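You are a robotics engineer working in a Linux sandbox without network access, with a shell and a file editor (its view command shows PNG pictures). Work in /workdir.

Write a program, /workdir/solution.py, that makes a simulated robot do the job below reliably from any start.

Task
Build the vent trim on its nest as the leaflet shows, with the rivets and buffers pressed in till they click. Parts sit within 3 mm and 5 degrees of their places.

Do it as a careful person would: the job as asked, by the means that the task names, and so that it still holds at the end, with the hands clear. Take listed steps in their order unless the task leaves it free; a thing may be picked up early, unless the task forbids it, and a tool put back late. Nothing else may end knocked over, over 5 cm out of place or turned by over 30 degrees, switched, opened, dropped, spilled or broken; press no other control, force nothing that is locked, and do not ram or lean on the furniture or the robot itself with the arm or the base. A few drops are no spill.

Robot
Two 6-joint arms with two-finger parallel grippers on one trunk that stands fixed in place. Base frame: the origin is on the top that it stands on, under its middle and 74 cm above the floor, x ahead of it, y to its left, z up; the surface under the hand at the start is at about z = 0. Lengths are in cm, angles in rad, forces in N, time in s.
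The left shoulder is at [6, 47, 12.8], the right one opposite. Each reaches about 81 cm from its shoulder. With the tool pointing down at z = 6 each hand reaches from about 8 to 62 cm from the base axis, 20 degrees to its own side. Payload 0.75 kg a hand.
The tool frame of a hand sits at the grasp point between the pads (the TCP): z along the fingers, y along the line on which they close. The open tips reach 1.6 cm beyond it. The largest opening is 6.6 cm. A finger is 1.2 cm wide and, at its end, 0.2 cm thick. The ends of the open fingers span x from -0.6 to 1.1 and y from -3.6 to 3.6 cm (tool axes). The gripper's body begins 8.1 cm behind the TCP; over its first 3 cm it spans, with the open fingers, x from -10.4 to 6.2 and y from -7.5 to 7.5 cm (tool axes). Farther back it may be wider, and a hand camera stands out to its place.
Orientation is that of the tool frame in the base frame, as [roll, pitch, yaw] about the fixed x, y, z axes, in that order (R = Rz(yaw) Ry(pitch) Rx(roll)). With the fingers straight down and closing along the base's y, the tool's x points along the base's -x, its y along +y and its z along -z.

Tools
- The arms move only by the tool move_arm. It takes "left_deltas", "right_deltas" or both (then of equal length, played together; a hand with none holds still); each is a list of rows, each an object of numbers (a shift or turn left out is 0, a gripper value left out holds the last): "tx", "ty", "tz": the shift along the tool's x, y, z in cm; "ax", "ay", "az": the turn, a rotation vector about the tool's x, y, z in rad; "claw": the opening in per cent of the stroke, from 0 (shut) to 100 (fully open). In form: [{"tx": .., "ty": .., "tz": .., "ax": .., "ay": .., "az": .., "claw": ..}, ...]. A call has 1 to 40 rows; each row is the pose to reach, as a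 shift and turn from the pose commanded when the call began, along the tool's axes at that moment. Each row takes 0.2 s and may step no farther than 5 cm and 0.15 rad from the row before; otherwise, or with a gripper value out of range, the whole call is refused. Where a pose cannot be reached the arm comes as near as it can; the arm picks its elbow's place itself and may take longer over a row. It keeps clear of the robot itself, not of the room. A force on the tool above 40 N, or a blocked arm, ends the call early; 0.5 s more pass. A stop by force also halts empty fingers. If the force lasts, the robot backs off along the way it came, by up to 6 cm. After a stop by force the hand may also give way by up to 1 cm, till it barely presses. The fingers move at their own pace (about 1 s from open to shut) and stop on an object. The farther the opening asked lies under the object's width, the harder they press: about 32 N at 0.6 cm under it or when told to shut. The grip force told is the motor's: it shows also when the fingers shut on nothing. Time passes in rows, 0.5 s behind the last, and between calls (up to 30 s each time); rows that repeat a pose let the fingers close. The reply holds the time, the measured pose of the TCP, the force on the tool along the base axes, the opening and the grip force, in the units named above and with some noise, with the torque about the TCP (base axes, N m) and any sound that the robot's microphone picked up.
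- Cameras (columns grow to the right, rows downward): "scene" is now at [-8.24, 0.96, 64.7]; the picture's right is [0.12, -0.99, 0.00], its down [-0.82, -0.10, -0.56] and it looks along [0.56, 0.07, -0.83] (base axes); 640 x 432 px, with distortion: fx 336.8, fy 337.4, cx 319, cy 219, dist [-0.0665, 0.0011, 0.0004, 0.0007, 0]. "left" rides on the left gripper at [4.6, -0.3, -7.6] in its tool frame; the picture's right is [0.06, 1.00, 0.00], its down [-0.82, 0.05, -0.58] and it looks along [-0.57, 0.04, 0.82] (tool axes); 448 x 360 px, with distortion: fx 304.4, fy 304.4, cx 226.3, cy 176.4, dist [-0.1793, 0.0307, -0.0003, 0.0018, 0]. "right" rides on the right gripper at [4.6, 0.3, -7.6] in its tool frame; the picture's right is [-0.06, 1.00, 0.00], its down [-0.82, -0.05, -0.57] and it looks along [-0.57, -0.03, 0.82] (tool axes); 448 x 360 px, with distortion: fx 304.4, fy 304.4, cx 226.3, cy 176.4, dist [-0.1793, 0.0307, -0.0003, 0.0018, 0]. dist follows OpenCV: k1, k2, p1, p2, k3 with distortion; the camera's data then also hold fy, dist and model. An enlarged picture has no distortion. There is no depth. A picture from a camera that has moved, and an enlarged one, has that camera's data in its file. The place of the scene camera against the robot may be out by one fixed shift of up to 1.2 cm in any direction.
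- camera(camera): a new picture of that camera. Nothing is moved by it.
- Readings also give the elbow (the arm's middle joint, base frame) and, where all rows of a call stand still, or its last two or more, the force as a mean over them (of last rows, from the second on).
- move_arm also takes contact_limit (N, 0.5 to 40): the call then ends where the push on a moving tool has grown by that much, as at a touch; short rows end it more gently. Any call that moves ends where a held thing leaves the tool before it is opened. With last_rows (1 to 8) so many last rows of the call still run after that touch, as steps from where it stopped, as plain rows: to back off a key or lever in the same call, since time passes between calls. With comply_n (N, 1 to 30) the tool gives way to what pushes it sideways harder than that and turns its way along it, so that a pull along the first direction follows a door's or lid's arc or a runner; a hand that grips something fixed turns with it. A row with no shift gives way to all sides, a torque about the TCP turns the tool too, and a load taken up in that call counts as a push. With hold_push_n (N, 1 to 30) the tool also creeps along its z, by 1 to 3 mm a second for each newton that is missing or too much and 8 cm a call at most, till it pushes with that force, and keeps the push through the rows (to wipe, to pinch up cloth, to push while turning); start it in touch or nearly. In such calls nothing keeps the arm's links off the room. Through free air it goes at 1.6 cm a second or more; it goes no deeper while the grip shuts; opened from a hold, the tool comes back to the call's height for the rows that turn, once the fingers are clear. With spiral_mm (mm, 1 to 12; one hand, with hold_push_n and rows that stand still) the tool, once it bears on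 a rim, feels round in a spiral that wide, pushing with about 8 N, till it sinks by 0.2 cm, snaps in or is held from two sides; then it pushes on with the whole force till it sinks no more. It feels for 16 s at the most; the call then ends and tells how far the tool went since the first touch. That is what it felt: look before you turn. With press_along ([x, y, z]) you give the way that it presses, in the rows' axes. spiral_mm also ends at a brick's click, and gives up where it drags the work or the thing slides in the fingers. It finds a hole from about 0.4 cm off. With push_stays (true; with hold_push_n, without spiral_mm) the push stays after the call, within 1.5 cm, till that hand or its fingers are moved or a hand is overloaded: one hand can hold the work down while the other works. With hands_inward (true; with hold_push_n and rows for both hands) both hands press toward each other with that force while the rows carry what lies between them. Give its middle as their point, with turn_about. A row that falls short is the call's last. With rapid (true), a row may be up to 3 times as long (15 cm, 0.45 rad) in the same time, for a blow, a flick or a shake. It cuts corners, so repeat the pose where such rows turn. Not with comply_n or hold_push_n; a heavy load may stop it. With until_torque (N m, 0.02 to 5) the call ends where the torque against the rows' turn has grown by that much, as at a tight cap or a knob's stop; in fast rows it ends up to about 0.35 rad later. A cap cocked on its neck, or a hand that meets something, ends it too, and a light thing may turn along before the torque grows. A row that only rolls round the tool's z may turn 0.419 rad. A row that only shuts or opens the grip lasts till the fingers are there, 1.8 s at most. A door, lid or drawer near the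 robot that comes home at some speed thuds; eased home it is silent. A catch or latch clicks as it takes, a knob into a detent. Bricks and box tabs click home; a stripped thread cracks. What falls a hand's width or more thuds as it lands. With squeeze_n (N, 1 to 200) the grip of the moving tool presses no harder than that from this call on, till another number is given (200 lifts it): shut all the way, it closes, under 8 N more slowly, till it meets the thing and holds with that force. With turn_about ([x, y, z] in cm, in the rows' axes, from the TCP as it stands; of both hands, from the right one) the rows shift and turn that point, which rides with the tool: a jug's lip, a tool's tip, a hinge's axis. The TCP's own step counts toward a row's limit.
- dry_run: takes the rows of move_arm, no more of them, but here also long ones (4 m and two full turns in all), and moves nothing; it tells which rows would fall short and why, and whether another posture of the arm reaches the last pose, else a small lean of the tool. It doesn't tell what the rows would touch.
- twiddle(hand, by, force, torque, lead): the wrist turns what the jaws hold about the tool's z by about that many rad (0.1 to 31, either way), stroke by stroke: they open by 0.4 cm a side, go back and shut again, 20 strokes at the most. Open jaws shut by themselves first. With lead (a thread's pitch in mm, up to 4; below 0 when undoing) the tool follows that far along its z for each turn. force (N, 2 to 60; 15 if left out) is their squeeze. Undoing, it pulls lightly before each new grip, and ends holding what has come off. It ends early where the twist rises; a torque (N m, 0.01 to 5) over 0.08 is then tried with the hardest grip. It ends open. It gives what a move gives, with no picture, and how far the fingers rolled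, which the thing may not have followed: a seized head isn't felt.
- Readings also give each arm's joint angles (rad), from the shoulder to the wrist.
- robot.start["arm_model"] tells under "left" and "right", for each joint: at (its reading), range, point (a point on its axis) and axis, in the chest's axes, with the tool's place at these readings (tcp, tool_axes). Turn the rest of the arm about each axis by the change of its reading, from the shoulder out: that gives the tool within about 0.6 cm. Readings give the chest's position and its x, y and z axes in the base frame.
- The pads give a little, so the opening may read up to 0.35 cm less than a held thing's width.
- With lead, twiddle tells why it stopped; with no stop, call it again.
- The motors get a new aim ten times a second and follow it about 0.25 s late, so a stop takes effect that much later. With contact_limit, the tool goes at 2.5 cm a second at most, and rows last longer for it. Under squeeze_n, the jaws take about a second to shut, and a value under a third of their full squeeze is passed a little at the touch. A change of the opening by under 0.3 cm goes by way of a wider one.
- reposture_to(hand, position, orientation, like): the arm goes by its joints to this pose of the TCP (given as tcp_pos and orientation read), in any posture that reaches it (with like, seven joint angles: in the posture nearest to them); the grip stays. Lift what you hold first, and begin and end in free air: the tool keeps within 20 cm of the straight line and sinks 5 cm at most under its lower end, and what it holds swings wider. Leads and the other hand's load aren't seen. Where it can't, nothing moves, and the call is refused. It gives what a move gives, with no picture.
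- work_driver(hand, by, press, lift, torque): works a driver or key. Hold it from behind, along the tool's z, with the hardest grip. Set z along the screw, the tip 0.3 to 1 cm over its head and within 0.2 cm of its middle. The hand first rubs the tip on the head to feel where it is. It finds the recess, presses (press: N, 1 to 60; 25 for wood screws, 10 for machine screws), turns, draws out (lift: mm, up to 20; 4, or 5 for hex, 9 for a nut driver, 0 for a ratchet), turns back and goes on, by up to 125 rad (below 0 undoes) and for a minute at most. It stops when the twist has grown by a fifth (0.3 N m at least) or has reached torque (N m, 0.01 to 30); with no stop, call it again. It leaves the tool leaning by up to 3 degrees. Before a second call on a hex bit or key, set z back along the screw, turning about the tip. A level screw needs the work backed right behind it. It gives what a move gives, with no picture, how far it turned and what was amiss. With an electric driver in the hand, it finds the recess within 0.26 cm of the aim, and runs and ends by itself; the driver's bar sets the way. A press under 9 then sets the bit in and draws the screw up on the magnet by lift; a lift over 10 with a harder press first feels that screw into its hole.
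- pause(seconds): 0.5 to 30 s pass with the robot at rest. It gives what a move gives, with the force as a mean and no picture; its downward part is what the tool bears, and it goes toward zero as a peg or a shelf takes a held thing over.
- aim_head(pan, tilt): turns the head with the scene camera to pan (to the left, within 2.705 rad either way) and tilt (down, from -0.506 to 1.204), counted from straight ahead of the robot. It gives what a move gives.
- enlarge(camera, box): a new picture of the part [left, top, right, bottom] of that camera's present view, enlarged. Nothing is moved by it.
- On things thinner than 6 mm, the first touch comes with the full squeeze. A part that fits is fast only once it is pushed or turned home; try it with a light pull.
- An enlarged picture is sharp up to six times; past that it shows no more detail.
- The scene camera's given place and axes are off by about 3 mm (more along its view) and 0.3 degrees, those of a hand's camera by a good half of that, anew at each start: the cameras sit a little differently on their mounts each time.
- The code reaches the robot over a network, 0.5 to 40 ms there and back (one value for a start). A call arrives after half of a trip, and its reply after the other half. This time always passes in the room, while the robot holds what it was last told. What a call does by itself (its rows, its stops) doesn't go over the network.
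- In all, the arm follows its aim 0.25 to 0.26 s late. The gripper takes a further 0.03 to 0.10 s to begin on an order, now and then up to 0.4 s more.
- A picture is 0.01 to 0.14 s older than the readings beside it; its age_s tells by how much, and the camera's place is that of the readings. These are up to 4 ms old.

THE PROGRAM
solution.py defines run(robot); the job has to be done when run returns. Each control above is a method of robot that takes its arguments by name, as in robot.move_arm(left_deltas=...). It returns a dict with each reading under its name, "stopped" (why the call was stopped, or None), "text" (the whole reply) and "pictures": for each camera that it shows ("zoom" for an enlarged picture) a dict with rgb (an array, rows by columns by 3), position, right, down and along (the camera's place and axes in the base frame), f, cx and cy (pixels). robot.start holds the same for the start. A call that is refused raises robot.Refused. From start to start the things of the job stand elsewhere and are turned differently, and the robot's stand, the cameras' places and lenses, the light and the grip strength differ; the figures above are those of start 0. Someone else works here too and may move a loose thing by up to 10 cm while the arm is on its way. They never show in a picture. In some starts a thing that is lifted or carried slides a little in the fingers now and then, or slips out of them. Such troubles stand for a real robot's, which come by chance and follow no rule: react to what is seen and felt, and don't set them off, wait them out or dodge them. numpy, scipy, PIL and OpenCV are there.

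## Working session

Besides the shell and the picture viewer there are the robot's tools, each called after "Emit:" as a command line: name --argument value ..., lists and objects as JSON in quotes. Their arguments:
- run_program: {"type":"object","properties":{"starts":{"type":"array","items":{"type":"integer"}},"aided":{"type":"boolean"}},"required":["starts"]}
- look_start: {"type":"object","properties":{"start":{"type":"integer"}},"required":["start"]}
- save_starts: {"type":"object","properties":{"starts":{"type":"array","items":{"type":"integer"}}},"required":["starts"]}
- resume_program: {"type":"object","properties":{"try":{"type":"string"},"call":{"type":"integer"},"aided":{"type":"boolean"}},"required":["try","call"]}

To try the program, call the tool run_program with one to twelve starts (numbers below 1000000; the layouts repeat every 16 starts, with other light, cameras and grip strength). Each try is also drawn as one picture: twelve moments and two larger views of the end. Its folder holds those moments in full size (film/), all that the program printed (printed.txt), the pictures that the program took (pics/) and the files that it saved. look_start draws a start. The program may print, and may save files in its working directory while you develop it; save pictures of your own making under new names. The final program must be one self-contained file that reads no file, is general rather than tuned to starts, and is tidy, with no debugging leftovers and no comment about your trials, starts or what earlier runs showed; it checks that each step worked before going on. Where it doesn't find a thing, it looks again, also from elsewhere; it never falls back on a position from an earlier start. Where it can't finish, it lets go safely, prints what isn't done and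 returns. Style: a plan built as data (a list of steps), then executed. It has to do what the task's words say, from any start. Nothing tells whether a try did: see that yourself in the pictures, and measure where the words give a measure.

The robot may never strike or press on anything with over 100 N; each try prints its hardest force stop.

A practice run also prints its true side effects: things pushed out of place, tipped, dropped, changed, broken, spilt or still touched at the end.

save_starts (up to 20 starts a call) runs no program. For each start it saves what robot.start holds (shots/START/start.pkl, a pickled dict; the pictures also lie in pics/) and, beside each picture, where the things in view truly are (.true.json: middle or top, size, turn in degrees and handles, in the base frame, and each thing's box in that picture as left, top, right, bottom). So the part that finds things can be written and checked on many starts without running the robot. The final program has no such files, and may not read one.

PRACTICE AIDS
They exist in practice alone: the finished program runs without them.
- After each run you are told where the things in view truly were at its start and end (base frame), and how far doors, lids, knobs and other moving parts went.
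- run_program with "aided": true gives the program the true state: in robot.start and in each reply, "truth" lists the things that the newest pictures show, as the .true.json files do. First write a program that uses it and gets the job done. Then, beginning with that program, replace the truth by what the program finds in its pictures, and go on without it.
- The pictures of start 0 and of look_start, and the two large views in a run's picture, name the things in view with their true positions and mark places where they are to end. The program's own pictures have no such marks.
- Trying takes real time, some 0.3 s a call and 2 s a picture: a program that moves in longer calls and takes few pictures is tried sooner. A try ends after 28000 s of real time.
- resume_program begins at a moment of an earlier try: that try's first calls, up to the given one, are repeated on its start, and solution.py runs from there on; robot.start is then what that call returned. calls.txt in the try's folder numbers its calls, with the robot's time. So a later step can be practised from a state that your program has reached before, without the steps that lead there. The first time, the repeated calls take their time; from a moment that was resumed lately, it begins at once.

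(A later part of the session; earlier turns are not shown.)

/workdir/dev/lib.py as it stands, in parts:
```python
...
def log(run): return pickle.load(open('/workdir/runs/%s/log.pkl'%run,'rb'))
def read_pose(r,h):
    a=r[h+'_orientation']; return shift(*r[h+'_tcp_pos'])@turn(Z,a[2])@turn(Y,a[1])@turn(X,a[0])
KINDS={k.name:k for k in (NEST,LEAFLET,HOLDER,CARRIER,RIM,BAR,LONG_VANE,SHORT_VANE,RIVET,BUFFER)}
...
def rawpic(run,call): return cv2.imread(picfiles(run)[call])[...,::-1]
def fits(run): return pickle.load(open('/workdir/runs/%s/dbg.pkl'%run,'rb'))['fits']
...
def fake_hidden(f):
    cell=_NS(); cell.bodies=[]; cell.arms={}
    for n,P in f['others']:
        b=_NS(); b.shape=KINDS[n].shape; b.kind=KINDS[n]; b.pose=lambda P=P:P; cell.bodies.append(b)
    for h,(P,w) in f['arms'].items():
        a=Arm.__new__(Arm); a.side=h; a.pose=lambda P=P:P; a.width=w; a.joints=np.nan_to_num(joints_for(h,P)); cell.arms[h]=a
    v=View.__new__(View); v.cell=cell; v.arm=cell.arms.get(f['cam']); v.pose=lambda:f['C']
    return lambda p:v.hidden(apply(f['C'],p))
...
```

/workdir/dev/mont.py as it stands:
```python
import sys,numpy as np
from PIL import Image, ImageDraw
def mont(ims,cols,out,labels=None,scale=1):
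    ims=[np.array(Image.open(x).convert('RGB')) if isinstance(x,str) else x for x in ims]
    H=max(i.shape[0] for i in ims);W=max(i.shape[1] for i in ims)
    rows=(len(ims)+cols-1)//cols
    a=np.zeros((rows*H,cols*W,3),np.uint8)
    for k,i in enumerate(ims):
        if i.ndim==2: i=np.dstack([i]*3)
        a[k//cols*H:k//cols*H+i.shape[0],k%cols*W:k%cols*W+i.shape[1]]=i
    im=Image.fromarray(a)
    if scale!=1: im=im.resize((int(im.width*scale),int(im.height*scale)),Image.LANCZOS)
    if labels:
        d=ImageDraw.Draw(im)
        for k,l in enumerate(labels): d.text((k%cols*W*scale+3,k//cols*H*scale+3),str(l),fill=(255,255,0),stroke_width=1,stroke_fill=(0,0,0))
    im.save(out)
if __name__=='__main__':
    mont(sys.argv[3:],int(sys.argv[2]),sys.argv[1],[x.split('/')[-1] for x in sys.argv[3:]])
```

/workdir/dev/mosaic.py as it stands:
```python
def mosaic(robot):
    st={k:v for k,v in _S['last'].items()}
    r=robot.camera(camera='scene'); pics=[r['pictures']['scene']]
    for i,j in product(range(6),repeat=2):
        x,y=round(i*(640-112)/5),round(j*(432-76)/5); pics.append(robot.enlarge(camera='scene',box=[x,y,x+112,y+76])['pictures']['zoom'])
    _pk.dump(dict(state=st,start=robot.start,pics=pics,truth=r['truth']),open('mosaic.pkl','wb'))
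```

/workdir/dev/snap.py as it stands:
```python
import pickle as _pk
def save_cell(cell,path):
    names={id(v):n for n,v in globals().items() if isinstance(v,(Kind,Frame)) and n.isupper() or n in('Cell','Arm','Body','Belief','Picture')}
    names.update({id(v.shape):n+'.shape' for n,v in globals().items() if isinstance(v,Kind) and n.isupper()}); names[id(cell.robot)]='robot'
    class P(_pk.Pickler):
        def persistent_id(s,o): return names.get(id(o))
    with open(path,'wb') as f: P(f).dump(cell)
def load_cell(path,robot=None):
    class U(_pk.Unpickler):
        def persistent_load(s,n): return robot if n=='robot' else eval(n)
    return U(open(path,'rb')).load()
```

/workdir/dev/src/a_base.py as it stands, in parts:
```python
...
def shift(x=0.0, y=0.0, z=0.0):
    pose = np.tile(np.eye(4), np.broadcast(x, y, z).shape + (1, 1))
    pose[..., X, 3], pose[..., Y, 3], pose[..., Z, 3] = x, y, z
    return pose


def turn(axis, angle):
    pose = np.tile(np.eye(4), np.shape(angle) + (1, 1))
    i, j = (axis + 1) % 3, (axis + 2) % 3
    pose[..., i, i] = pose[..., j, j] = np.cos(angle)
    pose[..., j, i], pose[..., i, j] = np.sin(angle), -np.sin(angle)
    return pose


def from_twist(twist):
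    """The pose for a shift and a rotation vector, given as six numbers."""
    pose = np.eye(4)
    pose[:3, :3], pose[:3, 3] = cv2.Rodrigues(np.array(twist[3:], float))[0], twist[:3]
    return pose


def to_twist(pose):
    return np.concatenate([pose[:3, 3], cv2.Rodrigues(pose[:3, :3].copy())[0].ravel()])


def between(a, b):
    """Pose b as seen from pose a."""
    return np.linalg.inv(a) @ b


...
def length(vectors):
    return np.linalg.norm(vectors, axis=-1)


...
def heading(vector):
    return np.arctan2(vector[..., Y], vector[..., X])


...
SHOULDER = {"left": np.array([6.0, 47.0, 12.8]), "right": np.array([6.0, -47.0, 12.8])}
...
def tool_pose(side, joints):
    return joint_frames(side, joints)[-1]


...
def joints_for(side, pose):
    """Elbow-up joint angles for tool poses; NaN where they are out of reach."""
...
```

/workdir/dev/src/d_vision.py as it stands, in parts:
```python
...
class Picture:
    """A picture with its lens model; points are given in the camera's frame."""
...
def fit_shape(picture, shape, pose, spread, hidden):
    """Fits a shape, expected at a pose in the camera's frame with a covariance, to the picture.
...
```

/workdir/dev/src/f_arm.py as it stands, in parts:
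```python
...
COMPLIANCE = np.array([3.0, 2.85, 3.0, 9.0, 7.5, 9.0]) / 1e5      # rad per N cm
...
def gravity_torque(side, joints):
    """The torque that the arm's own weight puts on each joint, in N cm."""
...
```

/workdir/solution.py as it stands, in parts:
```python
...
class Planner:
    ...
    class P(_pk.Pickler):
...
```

View /tmp/a.png

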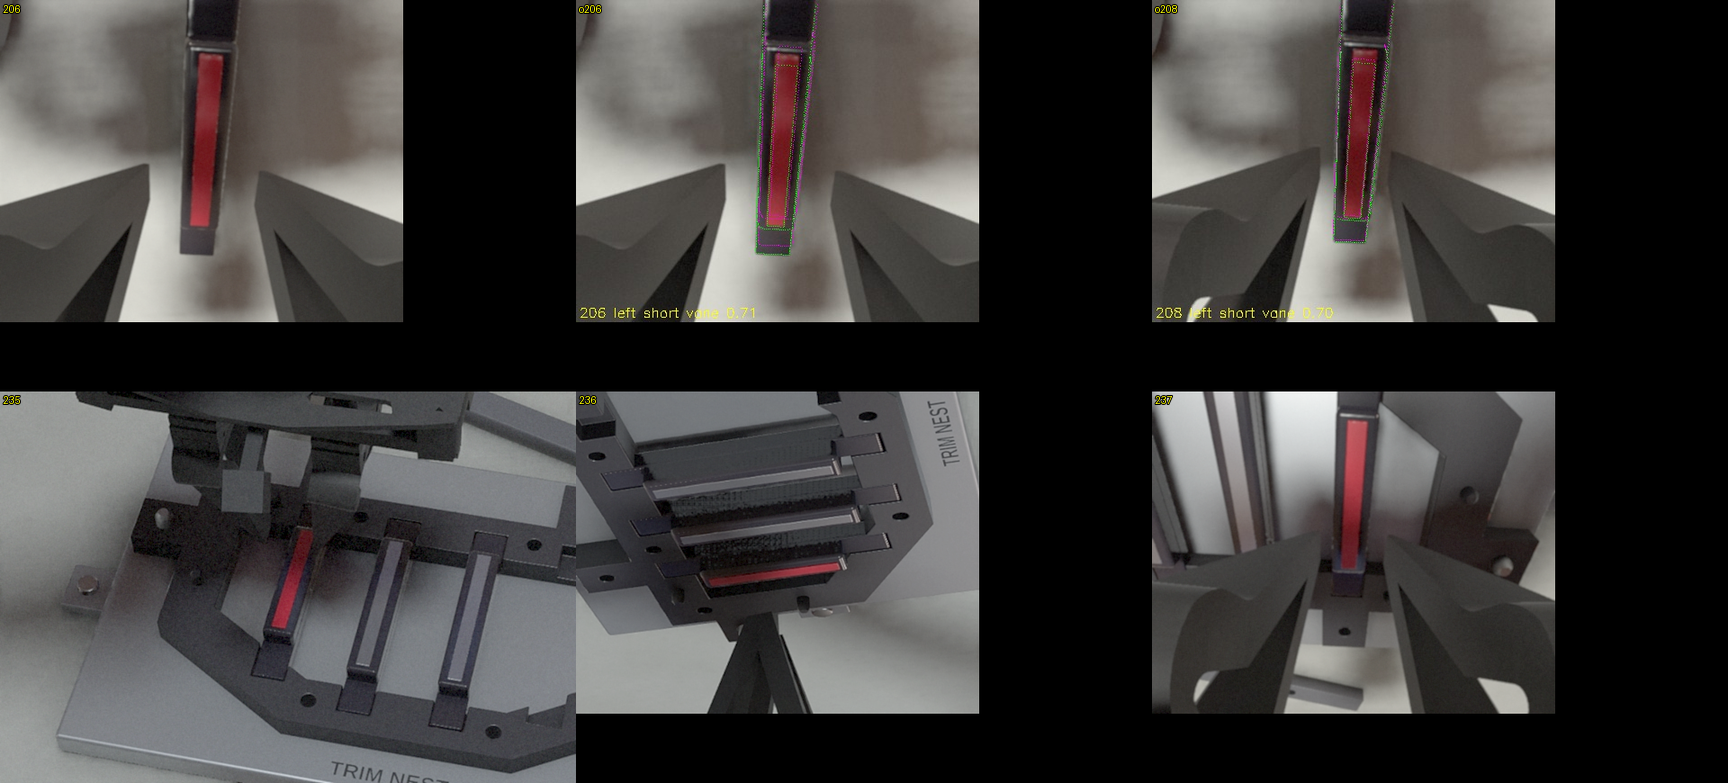

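```bash
cd /workdir/dev; cat cal5.py; awk '/== calibrate/{n++} n==1' ../runs/016_start39/out.txt | head -50 | cut -c1-170
```

```text
from lib import *
from scipy.optimize import least_squares
def solve(run,terms,verbose=False,upto=1e9):
    M=[m for m in pickle.load(open('/workdir/runs/%s/meas.pkl'%run,'rb')) if m['call']<upto]; st=pickle.load(open('/workdir/runs/%s/mosaic.pkl'%run,'rb'))['start']
    moves=pickle.load(open('/workdir/runs/%s/dbg.pkl'%run,'rb'))['moves']
    seat={h:between(read_pose(st,h),Picture(st['pictures'][h]).read_pose) for h in SHOULDER}
    K=[]
    for m in M:
        if sum(k['cam']==m['cam'] and k['key']==m['key'] and np.abs(k['read']-m['read']).max()<1.0 for k in K)<1: K.append(m)
    M=K; W={m['key']:m['W'] for m in M}
    for k in W: W[k]=shift(*W[k][:2,3],1.2*(k=='carrier2'))@turn(Z,heading(W[k][:,0]))
    sig={'scene':[.7]*3+[.005]*3}
    for k in W: sig[k]=[1,1,.03,.001,.001,.05]
    base=dict(z=[.025,.012,.012,.06,.06,.06],b=[.7,.7,.4],m=[.2]*3+[.004]*3)
    for h in SHOULDER:
        for k,v in {**base,**terms}.items(): sig[h+k]=v
    idx={};n=0
    for k,v in sig.items(): idx[k]=slice(n,n+len(v)); n+=len(v)
    S=np.concatenate(list(sig.values()))
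    for m in M:
        w,V=np.linalg.eigh(np.linalg.inv(np.linalg.inv(m['H']+1e-6*np.eye(6))+np.diag([.01]*3+[.0005]*3)**2)); m['L']=(V*np.sqrt(w.clip(0))).T
        if m['cam']!='scene':
            h=m['cam']; m['q']=joints_for(h,m['read']@np.linalg.inv(seat[h])); m['g']=gravity_torque(h,m['q'])
            mv=[v for v in moves if v['side']==h and v['call']<m['call']][-1]; m['dir']=np.sign(mv['q']-mv['q0'])
    def errs(x):
        p=x*S; g=lambda k:p[idx[k]] if k in idx else 0; E=[]
        for m in M:
            h=m['cam']
            if h=='scene': C=m['read']@from_twist(g('scene'))
            else:
                q=m['q']+g(h+'z')+g(h+'g')*COMPLIANCE*m['g']+g(h+'k')*np.tanh(m['g']/3)+g(h+'d')*m['dir']+g(h+'s')*(m['q']-[0,0,1.5,0,1.2,0])+g(h+'sin')*np.sin(m['q'])+g(h+'cos')*np.cos(m['q'])
                C=shift(*(g(h+'b')+SHOULDER[h]))@from_twist(np.r_[0,0,0,np.zeros(3)+g(h+'r')])@shift(*-SHOULDER[h])@tool_pose(h,q)@from_twist(np.zeros(6)+g(h+'t'))@seat[h]@from_twist(g(h+'m'))
            E.append(to_twist(between(m['T'],between(C,W[m['key']]@from_twist(g(m['key']))))))
        return E
    f=lambda x:np.concatenate([x]+[m['L']@e for m,e in zip(M,errs(x))])
    r=least_squares(f,np.zeros(n),method='lm',max_nfev=8*n); chi=(r.fun[n:].reshape(-1,6)**2).sum(1)
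    print(run,list(terms),'n',len(M),'chi mean %.1f med %.1f prior %.1f'%(chi.mean(),np.median(chi),r.x@r.x))
    if verbose:
        for k in sig:
            if k.startswith(('left','right')): print('  ',k,(r.x*S)[idx[k]])
        print('  ',[(m['call'],m['cam'][0],m['key'],round(c)) for m,c in zip(M,chi) if c>12])
    return M,errs(r.x)
if __name__=='__main__':
  for run in sys.argv[1:]:
    solve(run,{},True)
    for t in (dict(g=[.5]*6),dict(k=[.005]*6),dict(d=[.005]*6),dict(s=[.01]*6),dict(r=[.01]*3),dict(t=[.3]*3+[.03]*3)): solve(run,t)
[25 17/61] == calibrate
[26 40/64]   move l 31 to [17.72 23.76 11.78] lean 6 miss [ 0.02 -0.06  0.07] 7.1 mrad F [ 0.4 -1.   0.5] w 6.59
[28 44/67]   move l 16 to [54.5  56.01 11.78] lean 6 miss [ 0.21 -0.06  0.08] 4.9 mrad F [ 4.2  1.3 -0.3] w 6.59
[30 52/71]   move l 36 to [ 4.31 29.95  9.49] lean -17 miss [-0.03 -0.06 -0.03] 5.5 mrad F [-1.7 -1.2  0.5] w 6.59
[32 56/73]   move l 15 to [33.33  1.51 12.67] lean 6 miss [-0.12  0.04  0.44] 4.4 mrad F [-3.5  6.1 -2.7] w 6.59
[34 61/76]   move l 16 to [42.44 47.49  9.49] lean -17 miss [-0.14 -0.06  0.12] 5.5 mrad F [ 1.1  0.  -0.3] w 6.59
[36 66/79]   move l 21 to [56.12 52.54 12.02] lean 6 miss [-0.09 -0.01  0.09] 3.5 mrad F [-1.2  0.1 -0.2] w 6.59
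[38 70/81]   move l 16 to [33.29 19.11 12.44] lean 29 miss [ 0.13 -0.05  0.23] 4.4 mrad F [-0.5  0.2 -0.2] w 6.59
[39 70/82]    see l carrier1 sup 0.72 seen 165 chi 2.0 d [-0.88  0.48  0.86] [11.83 24.65  0.  ] tilt 0.0 yaw 76.5 | err [-0.07 -0.05  0.  ] tilt 0
[39 70/83]    see l rim2 sup 0.77 seen 76 chi 4.7 d [ 0.12 -0.32 -0.41] [50.82 51.31 -0.  ] tilt 0.0 yaw -97.4 | err [-0.08  0.01 -0.07] tilt 0
[39 70/83]    MISS left carrier sup 0.46 seen 151 | err [-0.06 -0.05  0.  ] tilt 0
[39 70/84]    see l short vane4 sup 0.76 seen 36 chi 6.5 d [ 0.58 -0.2   0.51] [ 9.43 -6.13  0.  ] tilt 0.0 yaw 173.4 | err [-0.07 -0.03 -0.06] tilt 0
[39 70/84]    see l short vane7 sup 0.56 seen 37 chi 2.4 d [-0.03  0.06 -0.05] [12.11  4.28 -0.  ] tilt 0.0 yaw -84.2 | err [ 0.01 -0.02 -0.06] tilt 0
[39 70/85]    see l rim2 sup 0.72 seen 68 chi 19.1 d [-0.09 -0.28 -0.13] [50.82 51.33 -0.01] tilt 0.0 yaw -97.5 | err [-0.08  0.03 -0.07] tilt 0
[39 70/86]    see l rim2 sup 0.70 seen 75 chi 2.9 d [-0.03 -0.07 -0.  ] [50.81 51.33 -0.01] tilt 0.0 yaw -97.6 | err [-0.09  0.03 -0.07] tilt 0
[39 70/86]    MISS left carrier sup 0.39 seen 25 | err [-0.07 -0.05  0.  ] tilt 0
[39 70/87]    see l nest0 sup 0.59 seen 50 chi 8.1 d [ 0.03  0.16 -0.07] [36.73 10.98  0.  ] tilt 0.0 yaw -90.0 
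[39 70/87]    see l rim2 sup 0.80 seen 76 chi 0.8 d [-0.41 -0.82  0.46] [50.8  51.33 -0.  ] tilt 0.0 yaw -97.5 | err [-0.1   0.03 -0.07] tilt 0
[39 70/87]    see l carrier1 sup 0.70 seen 153 chi 5.0 d [ 0.86 -0.16  0.3 ] [11.84 24.64  0.  ] tilt 0.0 yaw 76.5 | err [-0.06 -0.06  0.  ] tilt 0
[39 70/88]    see l short vane4 sup 0.76 seen 36 chi 1.2 d [-0.12  0.01  0.13] [ 9.43 -6.14  0.  ] tilt 0.0 yaw 173.4 | err [-0.07 -0.04 -0.06] tilt 0
[39 70/88]    see l short vane7 sup 0.63 seen 38 chi 0.7 d [-0.02 -0.01  0.01] [12.11  4.26  0.  ] tilt 0.0 yaw -84.1 | err [ 0.01 -0.04 -0.06] tilt 0
[39 70/88]    see l rivet holder16 sup 0.89 seen 34 chi 14.4 d [-0.13 -0.24  0.24] [ 41.96 -19.04   0.  ] tilt 0.0 yaw -90.0 | err [-0.04 -0.04 -0.01] tilt 0
[39 70/89]    see l rim2 sup 0.72 seen 68 chi 5.8 d [ 0.01  0.03 -0.08] [50.83 51.4  -0.01] tilt 0.0 yaw -97.4 | err [-0.07  0.1  -0.07] tilt 0
[39 70/89]    see l rim2 sup 0.63 seen 74 chi 0.4 d [-0.01 -0.02 -0.02] [50.82 51.4  -0.01] tilt 0.0 yaw -97.4 | err [-0.08  0.1  -0.07] tilt 0
[39 70/89]    MISS left carrier sup 0.41 seen 25 | err [-0.07 -0.02  0.  ] tilt 0
[39 70/90]    see l nest0 sup 0.57 seen 50 chi 17.6 d [-0.09  0.24 -0.13] [36.72 10.98  0.  ] tilt 0.0 yaw -90.0 
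[39 70/90]    MISS left carrier sup 0.45 seen 165 | err [-0.07 -0.04  0.  ] tilt 0
[39 70/90]    see l carrier1 sup 0.78 seen 152 chi 2.4 d [1.17 1.71 0.09] [11.84 24.64  0.  ] tilt 0.0 yaw 76.5 | err [-0.06 -0.06  0.  ] tilt 0
[39 70/91]    see l short vane7 sup 0.67 seen 38 chi 0.4 d [-0.06 -0.    0.03] [12.11  4.26  0.  ] tilt 0.0 yaw -84.2 | err [ 0.01 -0.04 -0.06] tilt 0
[39 70/91]    see l rivet holder16 sup 0.96 seen 34 chi 1.7 d [-0.48 -0.22 -0.48] [ 41.96 -19.01   0.  ] tilt 0.0 yaw -90.0 | err [-0.04 -0.01 -0.01] tilt 0
[39 70/91]    see l rim2 sup 0.72 seen 67 chi 6.7 d [-0.5   0.05 -0.08] [50.83 51.35 -0.  ] tilt 0.0 yaw -97.4 | err [-0.07  0.05 -0.07] tilt 0
[39 70/91]    see l rim2 sup 0.61 seen 74 chi 4.9 d [-0.02  0.2  -0.03] [50.83 51.38 -0.  ] tilt 0.0 yaw -97.4 | err [-0.07  0.08 -0.07] tilt 0
[39 70/92]    MISS left carrier sup 0.42 seen 24 | err [-0.06 -0.03 -0.  ] tilt 0
[39 70/92]    see l nest0 sup 0.59 seen 50 chi 22.1 d [-0.04  0.34 -0.19] [36.73 10.98  0.  ] tilt 0.0 yaw -90.0 
[39 70/92]    MISS left carrier sup 0.44 seen 166 | err [-0.07 -0.06  0.  ] tilt 0
[39 70/92]    see l rim2 sup 0.70 seen 74 chi 5.1 d [-0.03 -0.06 -0.09] [50.87 51.39 -0.01] tilt 0.0 yaw -97.4 | err [-0.03  0.09 -0.07] tilt 0
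[39 70/93]    see l rivet holder16 sup 0.97 seen 34 chi 1.5 d [-0.22  0.78 -0.34] [ 41.96 -19.01   0.  ] tilt 0.0 yaw -90.0 | err [-0.04 -0.01 -0.01] tilt 0
[39 70/93]    see l rim2 sup 0.84 seen 68 chi 0.7 d [ 0.37  0.03 -0.03] [50.83 51.34 -0.  ] tilt 0.0 yaw -97.5 | err [-0.07  0.04 -0.07] tilt 0
[39 70/93]    see l rim2 sup 0.76 seen 74 chi 5.6 d [-0.37 -0.14  0.11] [50.82 51.32 -0.  ] tilt 0.0 yaw -97.5 | err [-0.08  0.02 -0.07] tilt 0
[39 70/93]    see l carrier1 sup 0.70 seen 24 chi 4.1 d [-0.25  0.31  0.23] [11.84 24.65  0.  ] tilt 0.0 yaw 76.5 | err [-0.06 -0.05  0.  ] tilt 0
[39 70/93]    see l nest0 sup 0.70 seen 50 chi 2.3 d [0.04 0.09 0.  ] [36.73 10.98  0.  ] tilt 0.0 yaw -90.0 
[39 70/94]    see l carrier1 sup 0.59 seen 167 chi 26.3 d [-0.28  0.34 -0.14] [11.8  24.71  0.  ] tilt 0.0 yaw 76.4 | err [-0.1   0.01  0.  ] tilt 0
[39 70/94]    see l rim2 sup 0.57 seen 75 chi 3.6 d [-0.11 -0.01 -0.06] [50.87 51.4  -0.01] tilt 0.0 yaw -97.5 | err [-0.03  0.1  -0.07] tilt 0
[39 70/94]    MISS left carrier sup 0.46 seen 151 | err [-0.11  0.01  0.  ] tilt 0
[39 70/94]    see l short vane4 sup 0.54 seen 36 chi 27.2 d [ 0.21 -0.12  0.3 ] [ 9.4  -6.13  0.  ] tilt 0.0 yaw 173.4 | err [-0.1  -0.03 -0.06] tilt 0
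[39 70/94]    see l short vane7 sup 0.58 seen 38 chi 10.7 d [-0.09 -0.15  0.11] [12.07  4.28  0.01] tilt 0.0 yaw -84.2 | err [-0.03 -0.02 -0.05] tilt 0
[39 70/95]    see l rim2 sup 0.84 seen 68 chi 2.1 d [-0.59  0.74 -0.78] [50.83 51.33 -0.  ] tilt 0.0 yaw -97.5 | err [-0.07  0.03 -0.07] tilt 0
[39 70/95]    see l rim2 sup 0.77 seen 74 chi 4.9 d [-0.44 -0.24  0.25] [50.82 51.32 -0.  ] tilt 0.0 yaw -97.4 | err [-0.08  0.02 -0.07] tilt 0
[39 70/95]    see l carrier1 sup 0.71 seen 25 chi 2.7 d [-0.41  0.38  0.08] [11.85 24.66  0.  ] tilt 0.0 yaw 76.5 | err [-0.05 -0.04  0.  ] tilt 0
[39 70/95]    see l nest0 sup 0.70 seen 50 chi 2.7 d [0.1  0.07 0.  ] [36.74 10.98  0.  ] tilt 0.0 yaw -90.0 
```

```bash
cd /workdir/dev; cat cal4.py; cat > cal4.py <<'EOF'
from lib import *
cv2.setNumThreads(1)
for run in sys.argv[1:]:
    best={}; F=fits(run); keys=[]
    for f in F:
        if f['kind'] in('rivet','buffer','leaflet') or f['call']>480: continue
        W=f['W']; z=W[2,3]
        if not(abs(z)<.15 or f['kind']=='carrier' and abs(z-1.2)<.15): continue
        if any(w<2.6 and abs(w-KINDS[f['kind']].grips[0].width)<.3 and length(P[:3,3]-W[:3,3])<9 for P,w in f['arms'].values()): continue
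        k=next((i for i,(n,p) in enumerate(keys) if n==f['kind'] and length(p-W[:3,3])<1.2),None)
        if k is None: k=len(keys); keys.append((f['kind'],W[:3,3]))
        key='carrier2' if z>1 else f['kind']+str(k+10)
        if (f['call'],key) not in best or f['fit'][2]>best[f['call'],key]['fit'][2]: best[f['call'],key]=f
    M=[]
    for (call,key),f in best.items():
        pic=Picture(dict(f['data'],rgb=rawpic(run,call)))
        if any(m['cam']==f['cam'] and m['key']==key and np.abs(m['read']-pic.read_pose).max()<1 for m in M): continue
        T=f['T']@from_twist(f['fit'][0]); S=np.diag([.3]*3+[.03]*3)**2; sh=KINDS[f['kind']].shape
        fit=fit_shape(pic,sh,T,S/30,fake_hidden(f)); T=T@from_twist(fit.twist)
        g=globals()['fit_shape'].__globals__; old=g['rough_twist']; g['rough_twist']=lambda *a:np.zeros(6)
        fit=fit_shape(pic,sh,T,S,fake_hidden(f)); g['rough_twist']=old
        if fit.support>.62: M.append(dict(call=call,cam=f['cam'],key=key,read=pic.read_pose,T=T@from_twist(fit.twist),H=fit.information,W=f['W'],sup=fit.support))
    pickle.dump(M,open('/workdir/runs/%s/meas.pkl'%run,'wb')); print(run,len(M))
EOF
export OMP_NUM_THREADS=1 OPENBLAS_NUM_THREADS=1; (python3 cal4.py 016_start39; timeout 450 python3 cal5.py 016_start39) > /tmp/m1.txt 2>&1 & (python3 cal4.py 016_start41; timeout 450 python3 cal5.py 016_start41) > /tmp/m2.txt 2>&1; wait; cat /tmp/m1.txt /tmp/m2.txt
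```

```text
from lib import *
def collect(run):
    out=[]; F=fits(run); moved={}
    O=observations([run],['nest','carrier','rim','rivet holder'],(.15,.15,.15,.01,.01,.01)); first={}
    last={o['arg']:o['f']['W'] for o in O}
    for o in O:
        f=o['f']; k=f['kind']; first.setdefault(k,f['W']); W=f['W']
        if any(abs(w-KINDS[k].width)<.3 and length((P@TIP-W)[:3,3])<7 for P,w in f['arms'].values()) and k in('carrier','rim'): continue
        key=k if length((W-first[k])[:3,3])<1 else k+'2'
        fit=fit_shape(o['pic'],KINDS[k].shape,o['pose'],o['S'],o['hidden'])
        out.append(dict(call=f['call'],cam=f['cam'],key=key,W=W,read=o['pic'].read_pose,T=o['pose']@from_twist(fit.twist),H=fit.information,sup=fit.support,seen=fit.seen,width=f['arms'][f['cam']][1] if f['cam']!='scene' else 0))
    pickle.dump(out,open('/workdir/runs/%s/meas.pkl'%run,'wb'))
for r in sys.argv[1:]: collect(r)
016_start39 86
016_start41 95
```

```bash
cd /workdir/dev; cat > cal5.py <<'EOF'
from lib import *
@lru_cache(9)
def load(run):
    M=pickle.load(open('/workdir/runs/%s/meas.pkl'%run,'rb')); st=pickle.load(open('/workdir/runs/%s/mosaic.pkl'%run,'rb'))['start']
    moves=pickle.load(open('/workdir/runs/%s/dbg.pkl'%run,'rb'))['moves']
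    seat={h:between(read_pose(st,h),Picture(st['pictures'][h]).read_pose) for h in SHOULDER}
    for m in M:
        w,V=np.linalg.eigh(np.linalg.inv(np.linalg.inv(m['H']+1e-6*np.eye(6))+np.diag([.015]*3+[.0008]*3)**2)); m['L']=(V*np.sqrt(w.clip(0))).T
        if m['cam']!='scene':
            h=m['cam']; m['q']=joints_for(h,m['read']@np.linalg.inv(seat[h])); m['g']=gravity_torque(h,m['q'])
            mv=[v for v in moves if v['side']==h and v['call']<m['call']][-1]; m['dir']=np.sign(mv['q']-mv['q0'])
    return M,seat
def solve(run,terms,verbose=False):
    M,seat=load(run); W={m['key']:m['W'] for m in M}
    for k in W: W[k]=shift(*W[k][:2,3],1.23*(k=='carrier2'))@turn(Z,heading(W[k][:,0]))
    sig={'scene':[.7]*3+[.005]*3}
    for k in W: sig[k]=[1,1,.03,.001,.001,.05]
    base=dict(z=[.025,.012,.012,.06,.06,.06],b=[.7,.7,.4],m=[.2]*3+[.004]*3)
    for h in SHOULDER:
        for k,v in {**base,**terms}.items(): sig[h+k]=v
    idx={};n=0
    for k,v in sig.items(): idx[k]=np.arange(n,n+len(v)); n+=len(v)
    S=np.concatenate(list(sig.values()))
    def err(m,x):
        p=x*S; g=lambda k:p[idx[k]] if k in idx else 0; h=m['cam']
        if h=='scene': C=m['read']@from_twist(g('scene'))
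        else:
            q=m['q']; q=q+g(h+'z')+g(h+'g')*COMPLIANCE*m['g']+g(h+'k')*np.tanh(m['g']/3)+g(h+'d')*m['dir']+g(h+'s')*(q-[0,0,1.5,0,1.2,0])+g(h+'sin')*np.sin(q)+g(h+'cos')*np.cos(q)+g(h+'sin2')*np.sin(2*q)+g(h+'cos2')*np.cos(2*q)
            C=shift(*(g(h+'b')+SHOULDER[h]))@from_twist(np.r_[0,0,0,np.zeros(3)+g(h+'r')])@shift(*-SHOULDER[h])@tool_pose(h,q)@from_twist(np.zeros(6)+g(h+'t'))@seat[h]@from_twist(g(h+'m'))
        return m['L']@to_twist(between(m['T'],between(C,W[m['key']]@from_twist(g(m['key'])))))
    x=np.zeros(n); I=np.eye(n)
    for it in range(3):
        E=np.array([err(m,x) for m in M]); J=np.zeros((len(M),6,n))
        for a,m in enumerate(M):
            for k in idx:
                if k==m['key'] or k.startswith(m['cam']):
                    for i in idx[k]: J[a,:,i]=(err(m,x+1e-3*I[i])-E[a])*1e3
        w=np.ones(len(M))
        for _ in range(12):
            A=(J*w[:,None,None]).reshape(-1,n); H=A.T@J.reshape(-1,n)+I; d=-np.linalg.solve(H,A.T@E.ravel()+x); chi=((E+J@d)**2).sum(1); w=1/(1+chi/12)
        x=x+d
    print(run,list(terms),'n',len(M),'chi mean %.1f med %.1f prior %.1f cost %.0f'%(chi.mean(),np.median(chi),x@x,(12*np.log(1+chi/12)).sum()+x@x+np.linalg.slogdet(H)[1]),flush=True)
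    sd=np.sqrt(np.diag(np.linalg.inv(H)))*S
    for k in sig:
        if k.startswith(('left','right')) and (verbose or k.replace('left','').replace('right','') in terms and 0): print('  ',k,(x*S)[idx[k]].round(4),'+-',sd[idx[k]].round(4))
    if verbose: print('  ',[(m['call'],m['cam'][0],m['key'],round(c)) for m,c in zip(M,chi) if c>12])
if __name__=='__main__':
  np.set_printoptions(precision=4)
  for run in sys.argv[1:]:
    solve(run,{},True)
    for t in (dict(g=[.5]*6),dict(k=[.005]*6),dict(d=[.005]*6),dict(s=[.01]*6),dict(r=[.01]*3),dict(t=[.3]*3+[.03]*3),dict(sin=[.01]*6,cos=[.01]*6)): solve(run,t)
EOF
export OMP_NUM_THREADS=1 OPENBLAS_NUM_THREADS=1; (timeout 450 python3 cal5.py 016_start39) > /tmp/m1.txt 2>&1 & (timeout 450 python3 cal5.py 016_start41) > /tmp/m2.txt 2>&1; wait; cat /tmp/m1.txt /tmp/m2.txt
```

```text
016_start39 [] n 86 chi mean 7.7 med 3.6 prior 63.2 cost 994
   leftz [-0.011   0.003   0.0052  0.0335 -0.0479  0.0087] +- [0.0039 0.0009 0.001  0.0004 0.0009 0.004 ]
   leftb [-0.601  -0.1019 -0.038 ] +- [0.2896 0.2419 0.0512]
   leftm [-0.0746  0.0724 -0.0811  0.0038  0.0044  0.0033] +- [0.022  0.0242 0.0301 0.0007 0.0024 0.0033]
   rightz [ 0.0063  0.0063 -0.0053 -0.0298  0.028  -0.0122] +- [0.0039 0.001  0.0009 0.0005 0.0006 0.004 ]
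   rightb [0.2637 0.0951 0.0822] +- [0.3039 0.2412 0.0432]
   rightm [-0.2414 -0.1789  0.1897 -0.      0.0003  0.0007] +- [0.0228 0.0178 0.0186 0.0006 0.0023 0.0033]
   [(13, 's', 'short vane14', 19), (29, 'l', 'rim12', 57), (35, 'l', 'rim12', 74), (37, 'l', 'rim12', 59), (39, 'l', 'nest10', 12), (48, 'r', 'nest10', 17), (117, 'l', 'nest10', 36), (123, 'l', 'nest10', 29), (162, 'l', 'carrier2', 22), (282, 'l', 'carrier2', 20), (368, 'l', 'carrier2', 12), (373, 'l', 'carrier2', 17), (416, 'l', 'carrier2', 12)]
016_start39 ['g'] n 86 chi mean 7.2 med 3.6 prior 64.5 cost 1004
016_start39 ['k'] n 86 chi mean 7.6 med 3.5 prior 62.4 cost 1013
016_start39 ['d'] n 86 chi mean 6.7 med 3.4 prior 65.4 cost 1047
016_start39 ['s'] n 86 chi mean 7.0 med 3.6 prior 60.5 cost 1032
016_start39 ['r'] n 86 chi mean 3.8 med 2.4 prior 14.2 cost 826
016_start39 ['t'] n 86 chi mean 7.7 med 3.6 prior 57.5 cost 1012
016_start39 ['sin', 'cos'] n 86 chi mean 6.8 med 2.6 prior 55.1 cost 1036
016_start41 [] n 95 chi mean 5.8 med 3.5 prior 29.8 cost 928
   leftz [-0.0123  0.0041  0.007   0.0398 -0.0154 -0.0603] +- [0.0038 0.0008 0.001  0.0004 0.0009 0.004 ]
   leftb [-0.1511 -0.1584  0.0838] +- [0.3193 0.2499 0.0465]
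   leftm [ 0.0267  0.1041  0.1177 -0.0023 -0.001  -0.0011] +- [0.0245 0.0243 0.0291 0.0008 0.0024 0.0033]
   rightz [-0.0108  0.0016 -0.0046  0.0401  0.0062  0.0443] +- [0.0038 0.0009 0.0007 0.0004 0.0006 0.004 ]
   rightb [-0.1127 -0.2103  0.02  ] +- [0.2834 0.2486 0.0364]
   rightm [-0.0624  0.0673  0.1546  0.001  -0.0003  0.0002] +- [0.0198 0.0158 0.016  0.0005 0.0023 0.0033]
   [(27, 'l', 'nest10', 17), (35, 'l', 'nest10', 30), (39, 'l', 'carrier11', 13), (44, 'r', 'nest10', 23), (46, 'r', 'closing bar13', 13), (48, 'r', 'short vane17', 13), (103, 'l', 'nest10', 54), (108, 'l', 'nest10', 36), (113, 'l', 'nest10', 22), (288, 'r', 'carrier2', 25), (343, 'r', 'short vane14', 14), (408, 'l', 'rim12', 16)]
016_start41 ['g'] n 95 chi mean 5.6 med 2.9 prior 32.1 cost 937
016_start41 ['k'] n 95 chi mean 5.9 med 3.2 prior 27.2 cost 944
016_start41 ['d'] n 95 chi mean 5.4 med 3.2 prior 29.2 cost 985
016_start41 ['s'] n 95 chi mean 5.3 med 2.7 prior 30.6 cost 962
016_start41 ['r'] n 95 chi mean 5.2 med 2.8 prior 17.7 cost 902
016_start41 ['t'] n 95 chi mean 5.9 med 3.5 prior 27.8 cost 950
016_start41 ['sin', 'cos'] n 95 chi mean 4.6 med 2.6 prior 28.7 cost 970
```

```bash
cd /workdir/dev; export OMP_NUM_THREADS=1 OPENBLAS_NUM_THREADS=1; cat > /tmp/c.py <<'EOF'
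import sys; sys.path.insert(0,'/workdir/dev')
from cal5 import *
np.set_printoptions(precision=4)
for run in sys.argv[1:]:
    st=pickle.load(open('/workdir/runs/%s/mosaic.pkl'%run,'rb'))['start']; print(st['chest position'],st['chest axes'])
    r=dict(r=[.01,.01,.0001]); solve(run,r,True)
    for t in (dict(g=[.5]*6),dict(k=[.005]*6),dict(d=[.002]*6),dict(sin=[.005]*6,cos=[.005]*6)): solve(run,{**r,**t})
EOF
(python3 /tmp/c.py 016_start39 016_start41 > /tmp/m1.txt 2>&1 &  (python3 cal4.py 016_start38 015_start37; python3 /tmp/c.py 016_start38 015_start37) > /tmp/m2.txt 2>&1; wait); cat /tmp/m1.txt /tmp/m2.txt | grep -v "tm \|tz "
```

```text
[0.02, 0.03, 12.8] [[1.0, -0.0002, 0.0], [0.0002, 1.0, 0.0], [0.0, 0.0, 1.0]]
016_start39 ['r'] n 86 chi mean 3.8 med 2.4 prior 14.2 cost 826
   leftb [-0.6652 -0.1997 -0.0189] +- [0.2894 0.2419 0.0499]
   leftr [ 0.0059 -0.0072 -0.    ] +- [0.0009 0.0011 0.0001]
   rightb [ 0.2757  0.117  -0.0169] +- [0.304  0.2413 0.0484]
   rightr [-0.0018 -0.0033  0.    ] +- [0.0016 0.0014 0.0001]
   [(48, 'r', 'nest10', 14), (117, 'l', 'nest10', 16), (123, 'l', 'nest10', 19), (162, 'l', 'carrier2', 20), (282, 'l', 'carrier2', 19), (368, 'l', 'carrier2', 12)]
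016_start39 ['r', 'g'] n 86 chi mean 3.8 med 2.2 prior 15.0 cost 840
016_start39 ['r', 'k'] n 86 chi mean 3.8 med 2.4 prior 13.8 cost 845
016_start39 ['r', 'd'] n 86 chi mean 3.5 med 2.4 prior 14.1 cost 862
016_start39 ['r', 'sin', 'cos'] n 86 chi mean 3.5 med 2.2 prior 17.1 cost 867
[0.01, 0.01, 12.8] [[1.0, -0.0002, 0.0], [0.0002, 1.0, 0.0], [0.0, 0.0, 1.0]]
016_start41 ['r'] n 95 chi mean 5.2 med 2.9 prior 17.8 cost 901
   leftb [-0.1755 -0.2291  0.0307] +- [0.3192 0.2502 0.055 ]
   leftr [ 0.0042 -0.0041 -0.    ] +- [0.0011 0.0014 0.0001]
   rightb [-0.0995 -0.1954  0.0385] +- [0.2835 0.2486 0.0417]
   rightr [ 0.0007  0.0011 -0.    ] +- [0.0009 0.0009 0.0001]
   [(27, 'l', 'nest10', 15), (35, 'l', 'nest10', 24), (44, 'r', 'nest10', 21), (46, 'r', 'closing bar13', 12), (48, 'r', 'short vane17', 13), (103, 'l', 'nest10', 47), (108, 'l', 'nest10', 30), (113, 'l', 'nest10', 18), (288, 'r', 'carrier2', 24), (343, 'r', 'short vane14', 16)]
016_start41 ['r', 'g'] n 95 chi mean 5.0 med 2.9 prior 19.1 cost 914
016_start41 ['r', 'k'] n 95 chi mean 5.1 med 2.9 prior 17.7 cost 921
016_start41 ['r', 'd'] n 95 chi mean 4.8 med 2.6 prior 18.0 cost 941
016_start41 ['r', 'sin', 'cos'] n 95 chi mean 4.4 med 2.3 prior 18.6 cost 929
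016_start38 78
015_start37 43
[0.02, 0.01, 12.81] [[1.0, 0.0, 0.0], [0.0, 1.0, 0.0], [0.0, 0.0, 1.0]]
016_start38 ['r'] n 78 chi mean 3.8 med 2.1 prior 16.0 cost 750
   leftb [ 0.1507  0.0845 -0.1251] +- [0.3114 0.255  0.0477]
   leftr [0.0003 0.0017 0.    ] +- [0.0008 0.0011 0.0001]
   rightb [ 0.587  -0.128  -0.1748] +- [0.3013 0.2551 0.0524]
   rightr [-0.0031  0.0047  0.    ] +- [0.0011 0.0012 0.0001]
   [(53, 'r', 'long vane15', 12), (55, 'r', 'nest10', 25), (235, 'l', 'carrier2', 12), (381, 'r', 'carrier2', 35)]
016_start38 ['r', 'g'] n 78 chi mean 3.5 med 1.8 prior 16.6 cost 757
016_start38 ['r', 'k'] n 78 chi mean 3.7 med 2.0 prior 15.6 cost 767
016_start38 ['r', 'd'] n 78 chi mean 3.5 med 2.1 prior 16.0 cost 793
016_start38 ['r', 'sin', 'cos'] n 78 chi mean 3.3 med 1.8 prior 19.6 cost 792
[-0.01, -0.01, 12.79] [[1.0, -0.0002, 0.0], [0.0002, 1.0, 0.0], [0.0, 0.0, 1.0]]
015_start37 ['r'] n 43 chi mean 3.6 med 1.8 prior 10.6 cost 596
   leftb [-0.1368 -0.1206 -0.0113] +- [0.3082 0.25   0.0667]
   leftr [ 0.003 -0.002 -0.   ] +- [0.0016 0.0021 0.0001]
   rightb [-0.1246  0.3186  0.1174] +- [0.2962 0.2507 0.0887]
   rightr [-0.0047  0.0032  0.    ] +- [0.0017 0.002  0.0001]
   [(42, 'r', 'nest10', 23), (103, 'l', 'nest10', 18), (111, 'l', 'nest10', 14)]
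015_start37 ['r', 'g'] n 43 chi mean 3.4 med 1.6 prior 11.7 cost 607
015_start37 ['r', 'k'] n 43 chi mean 3.5 med 1.6 prior 10.9 cost 612
015_start37 ['r', 'd'] n 43 chi mean 3.0 med 1.5 prior 12.4 cost 622
015_start37 ['r', 'sin', 'cos'] n 43 chi mean 2.6 med 1.4 prior 13.5 cost 620
```

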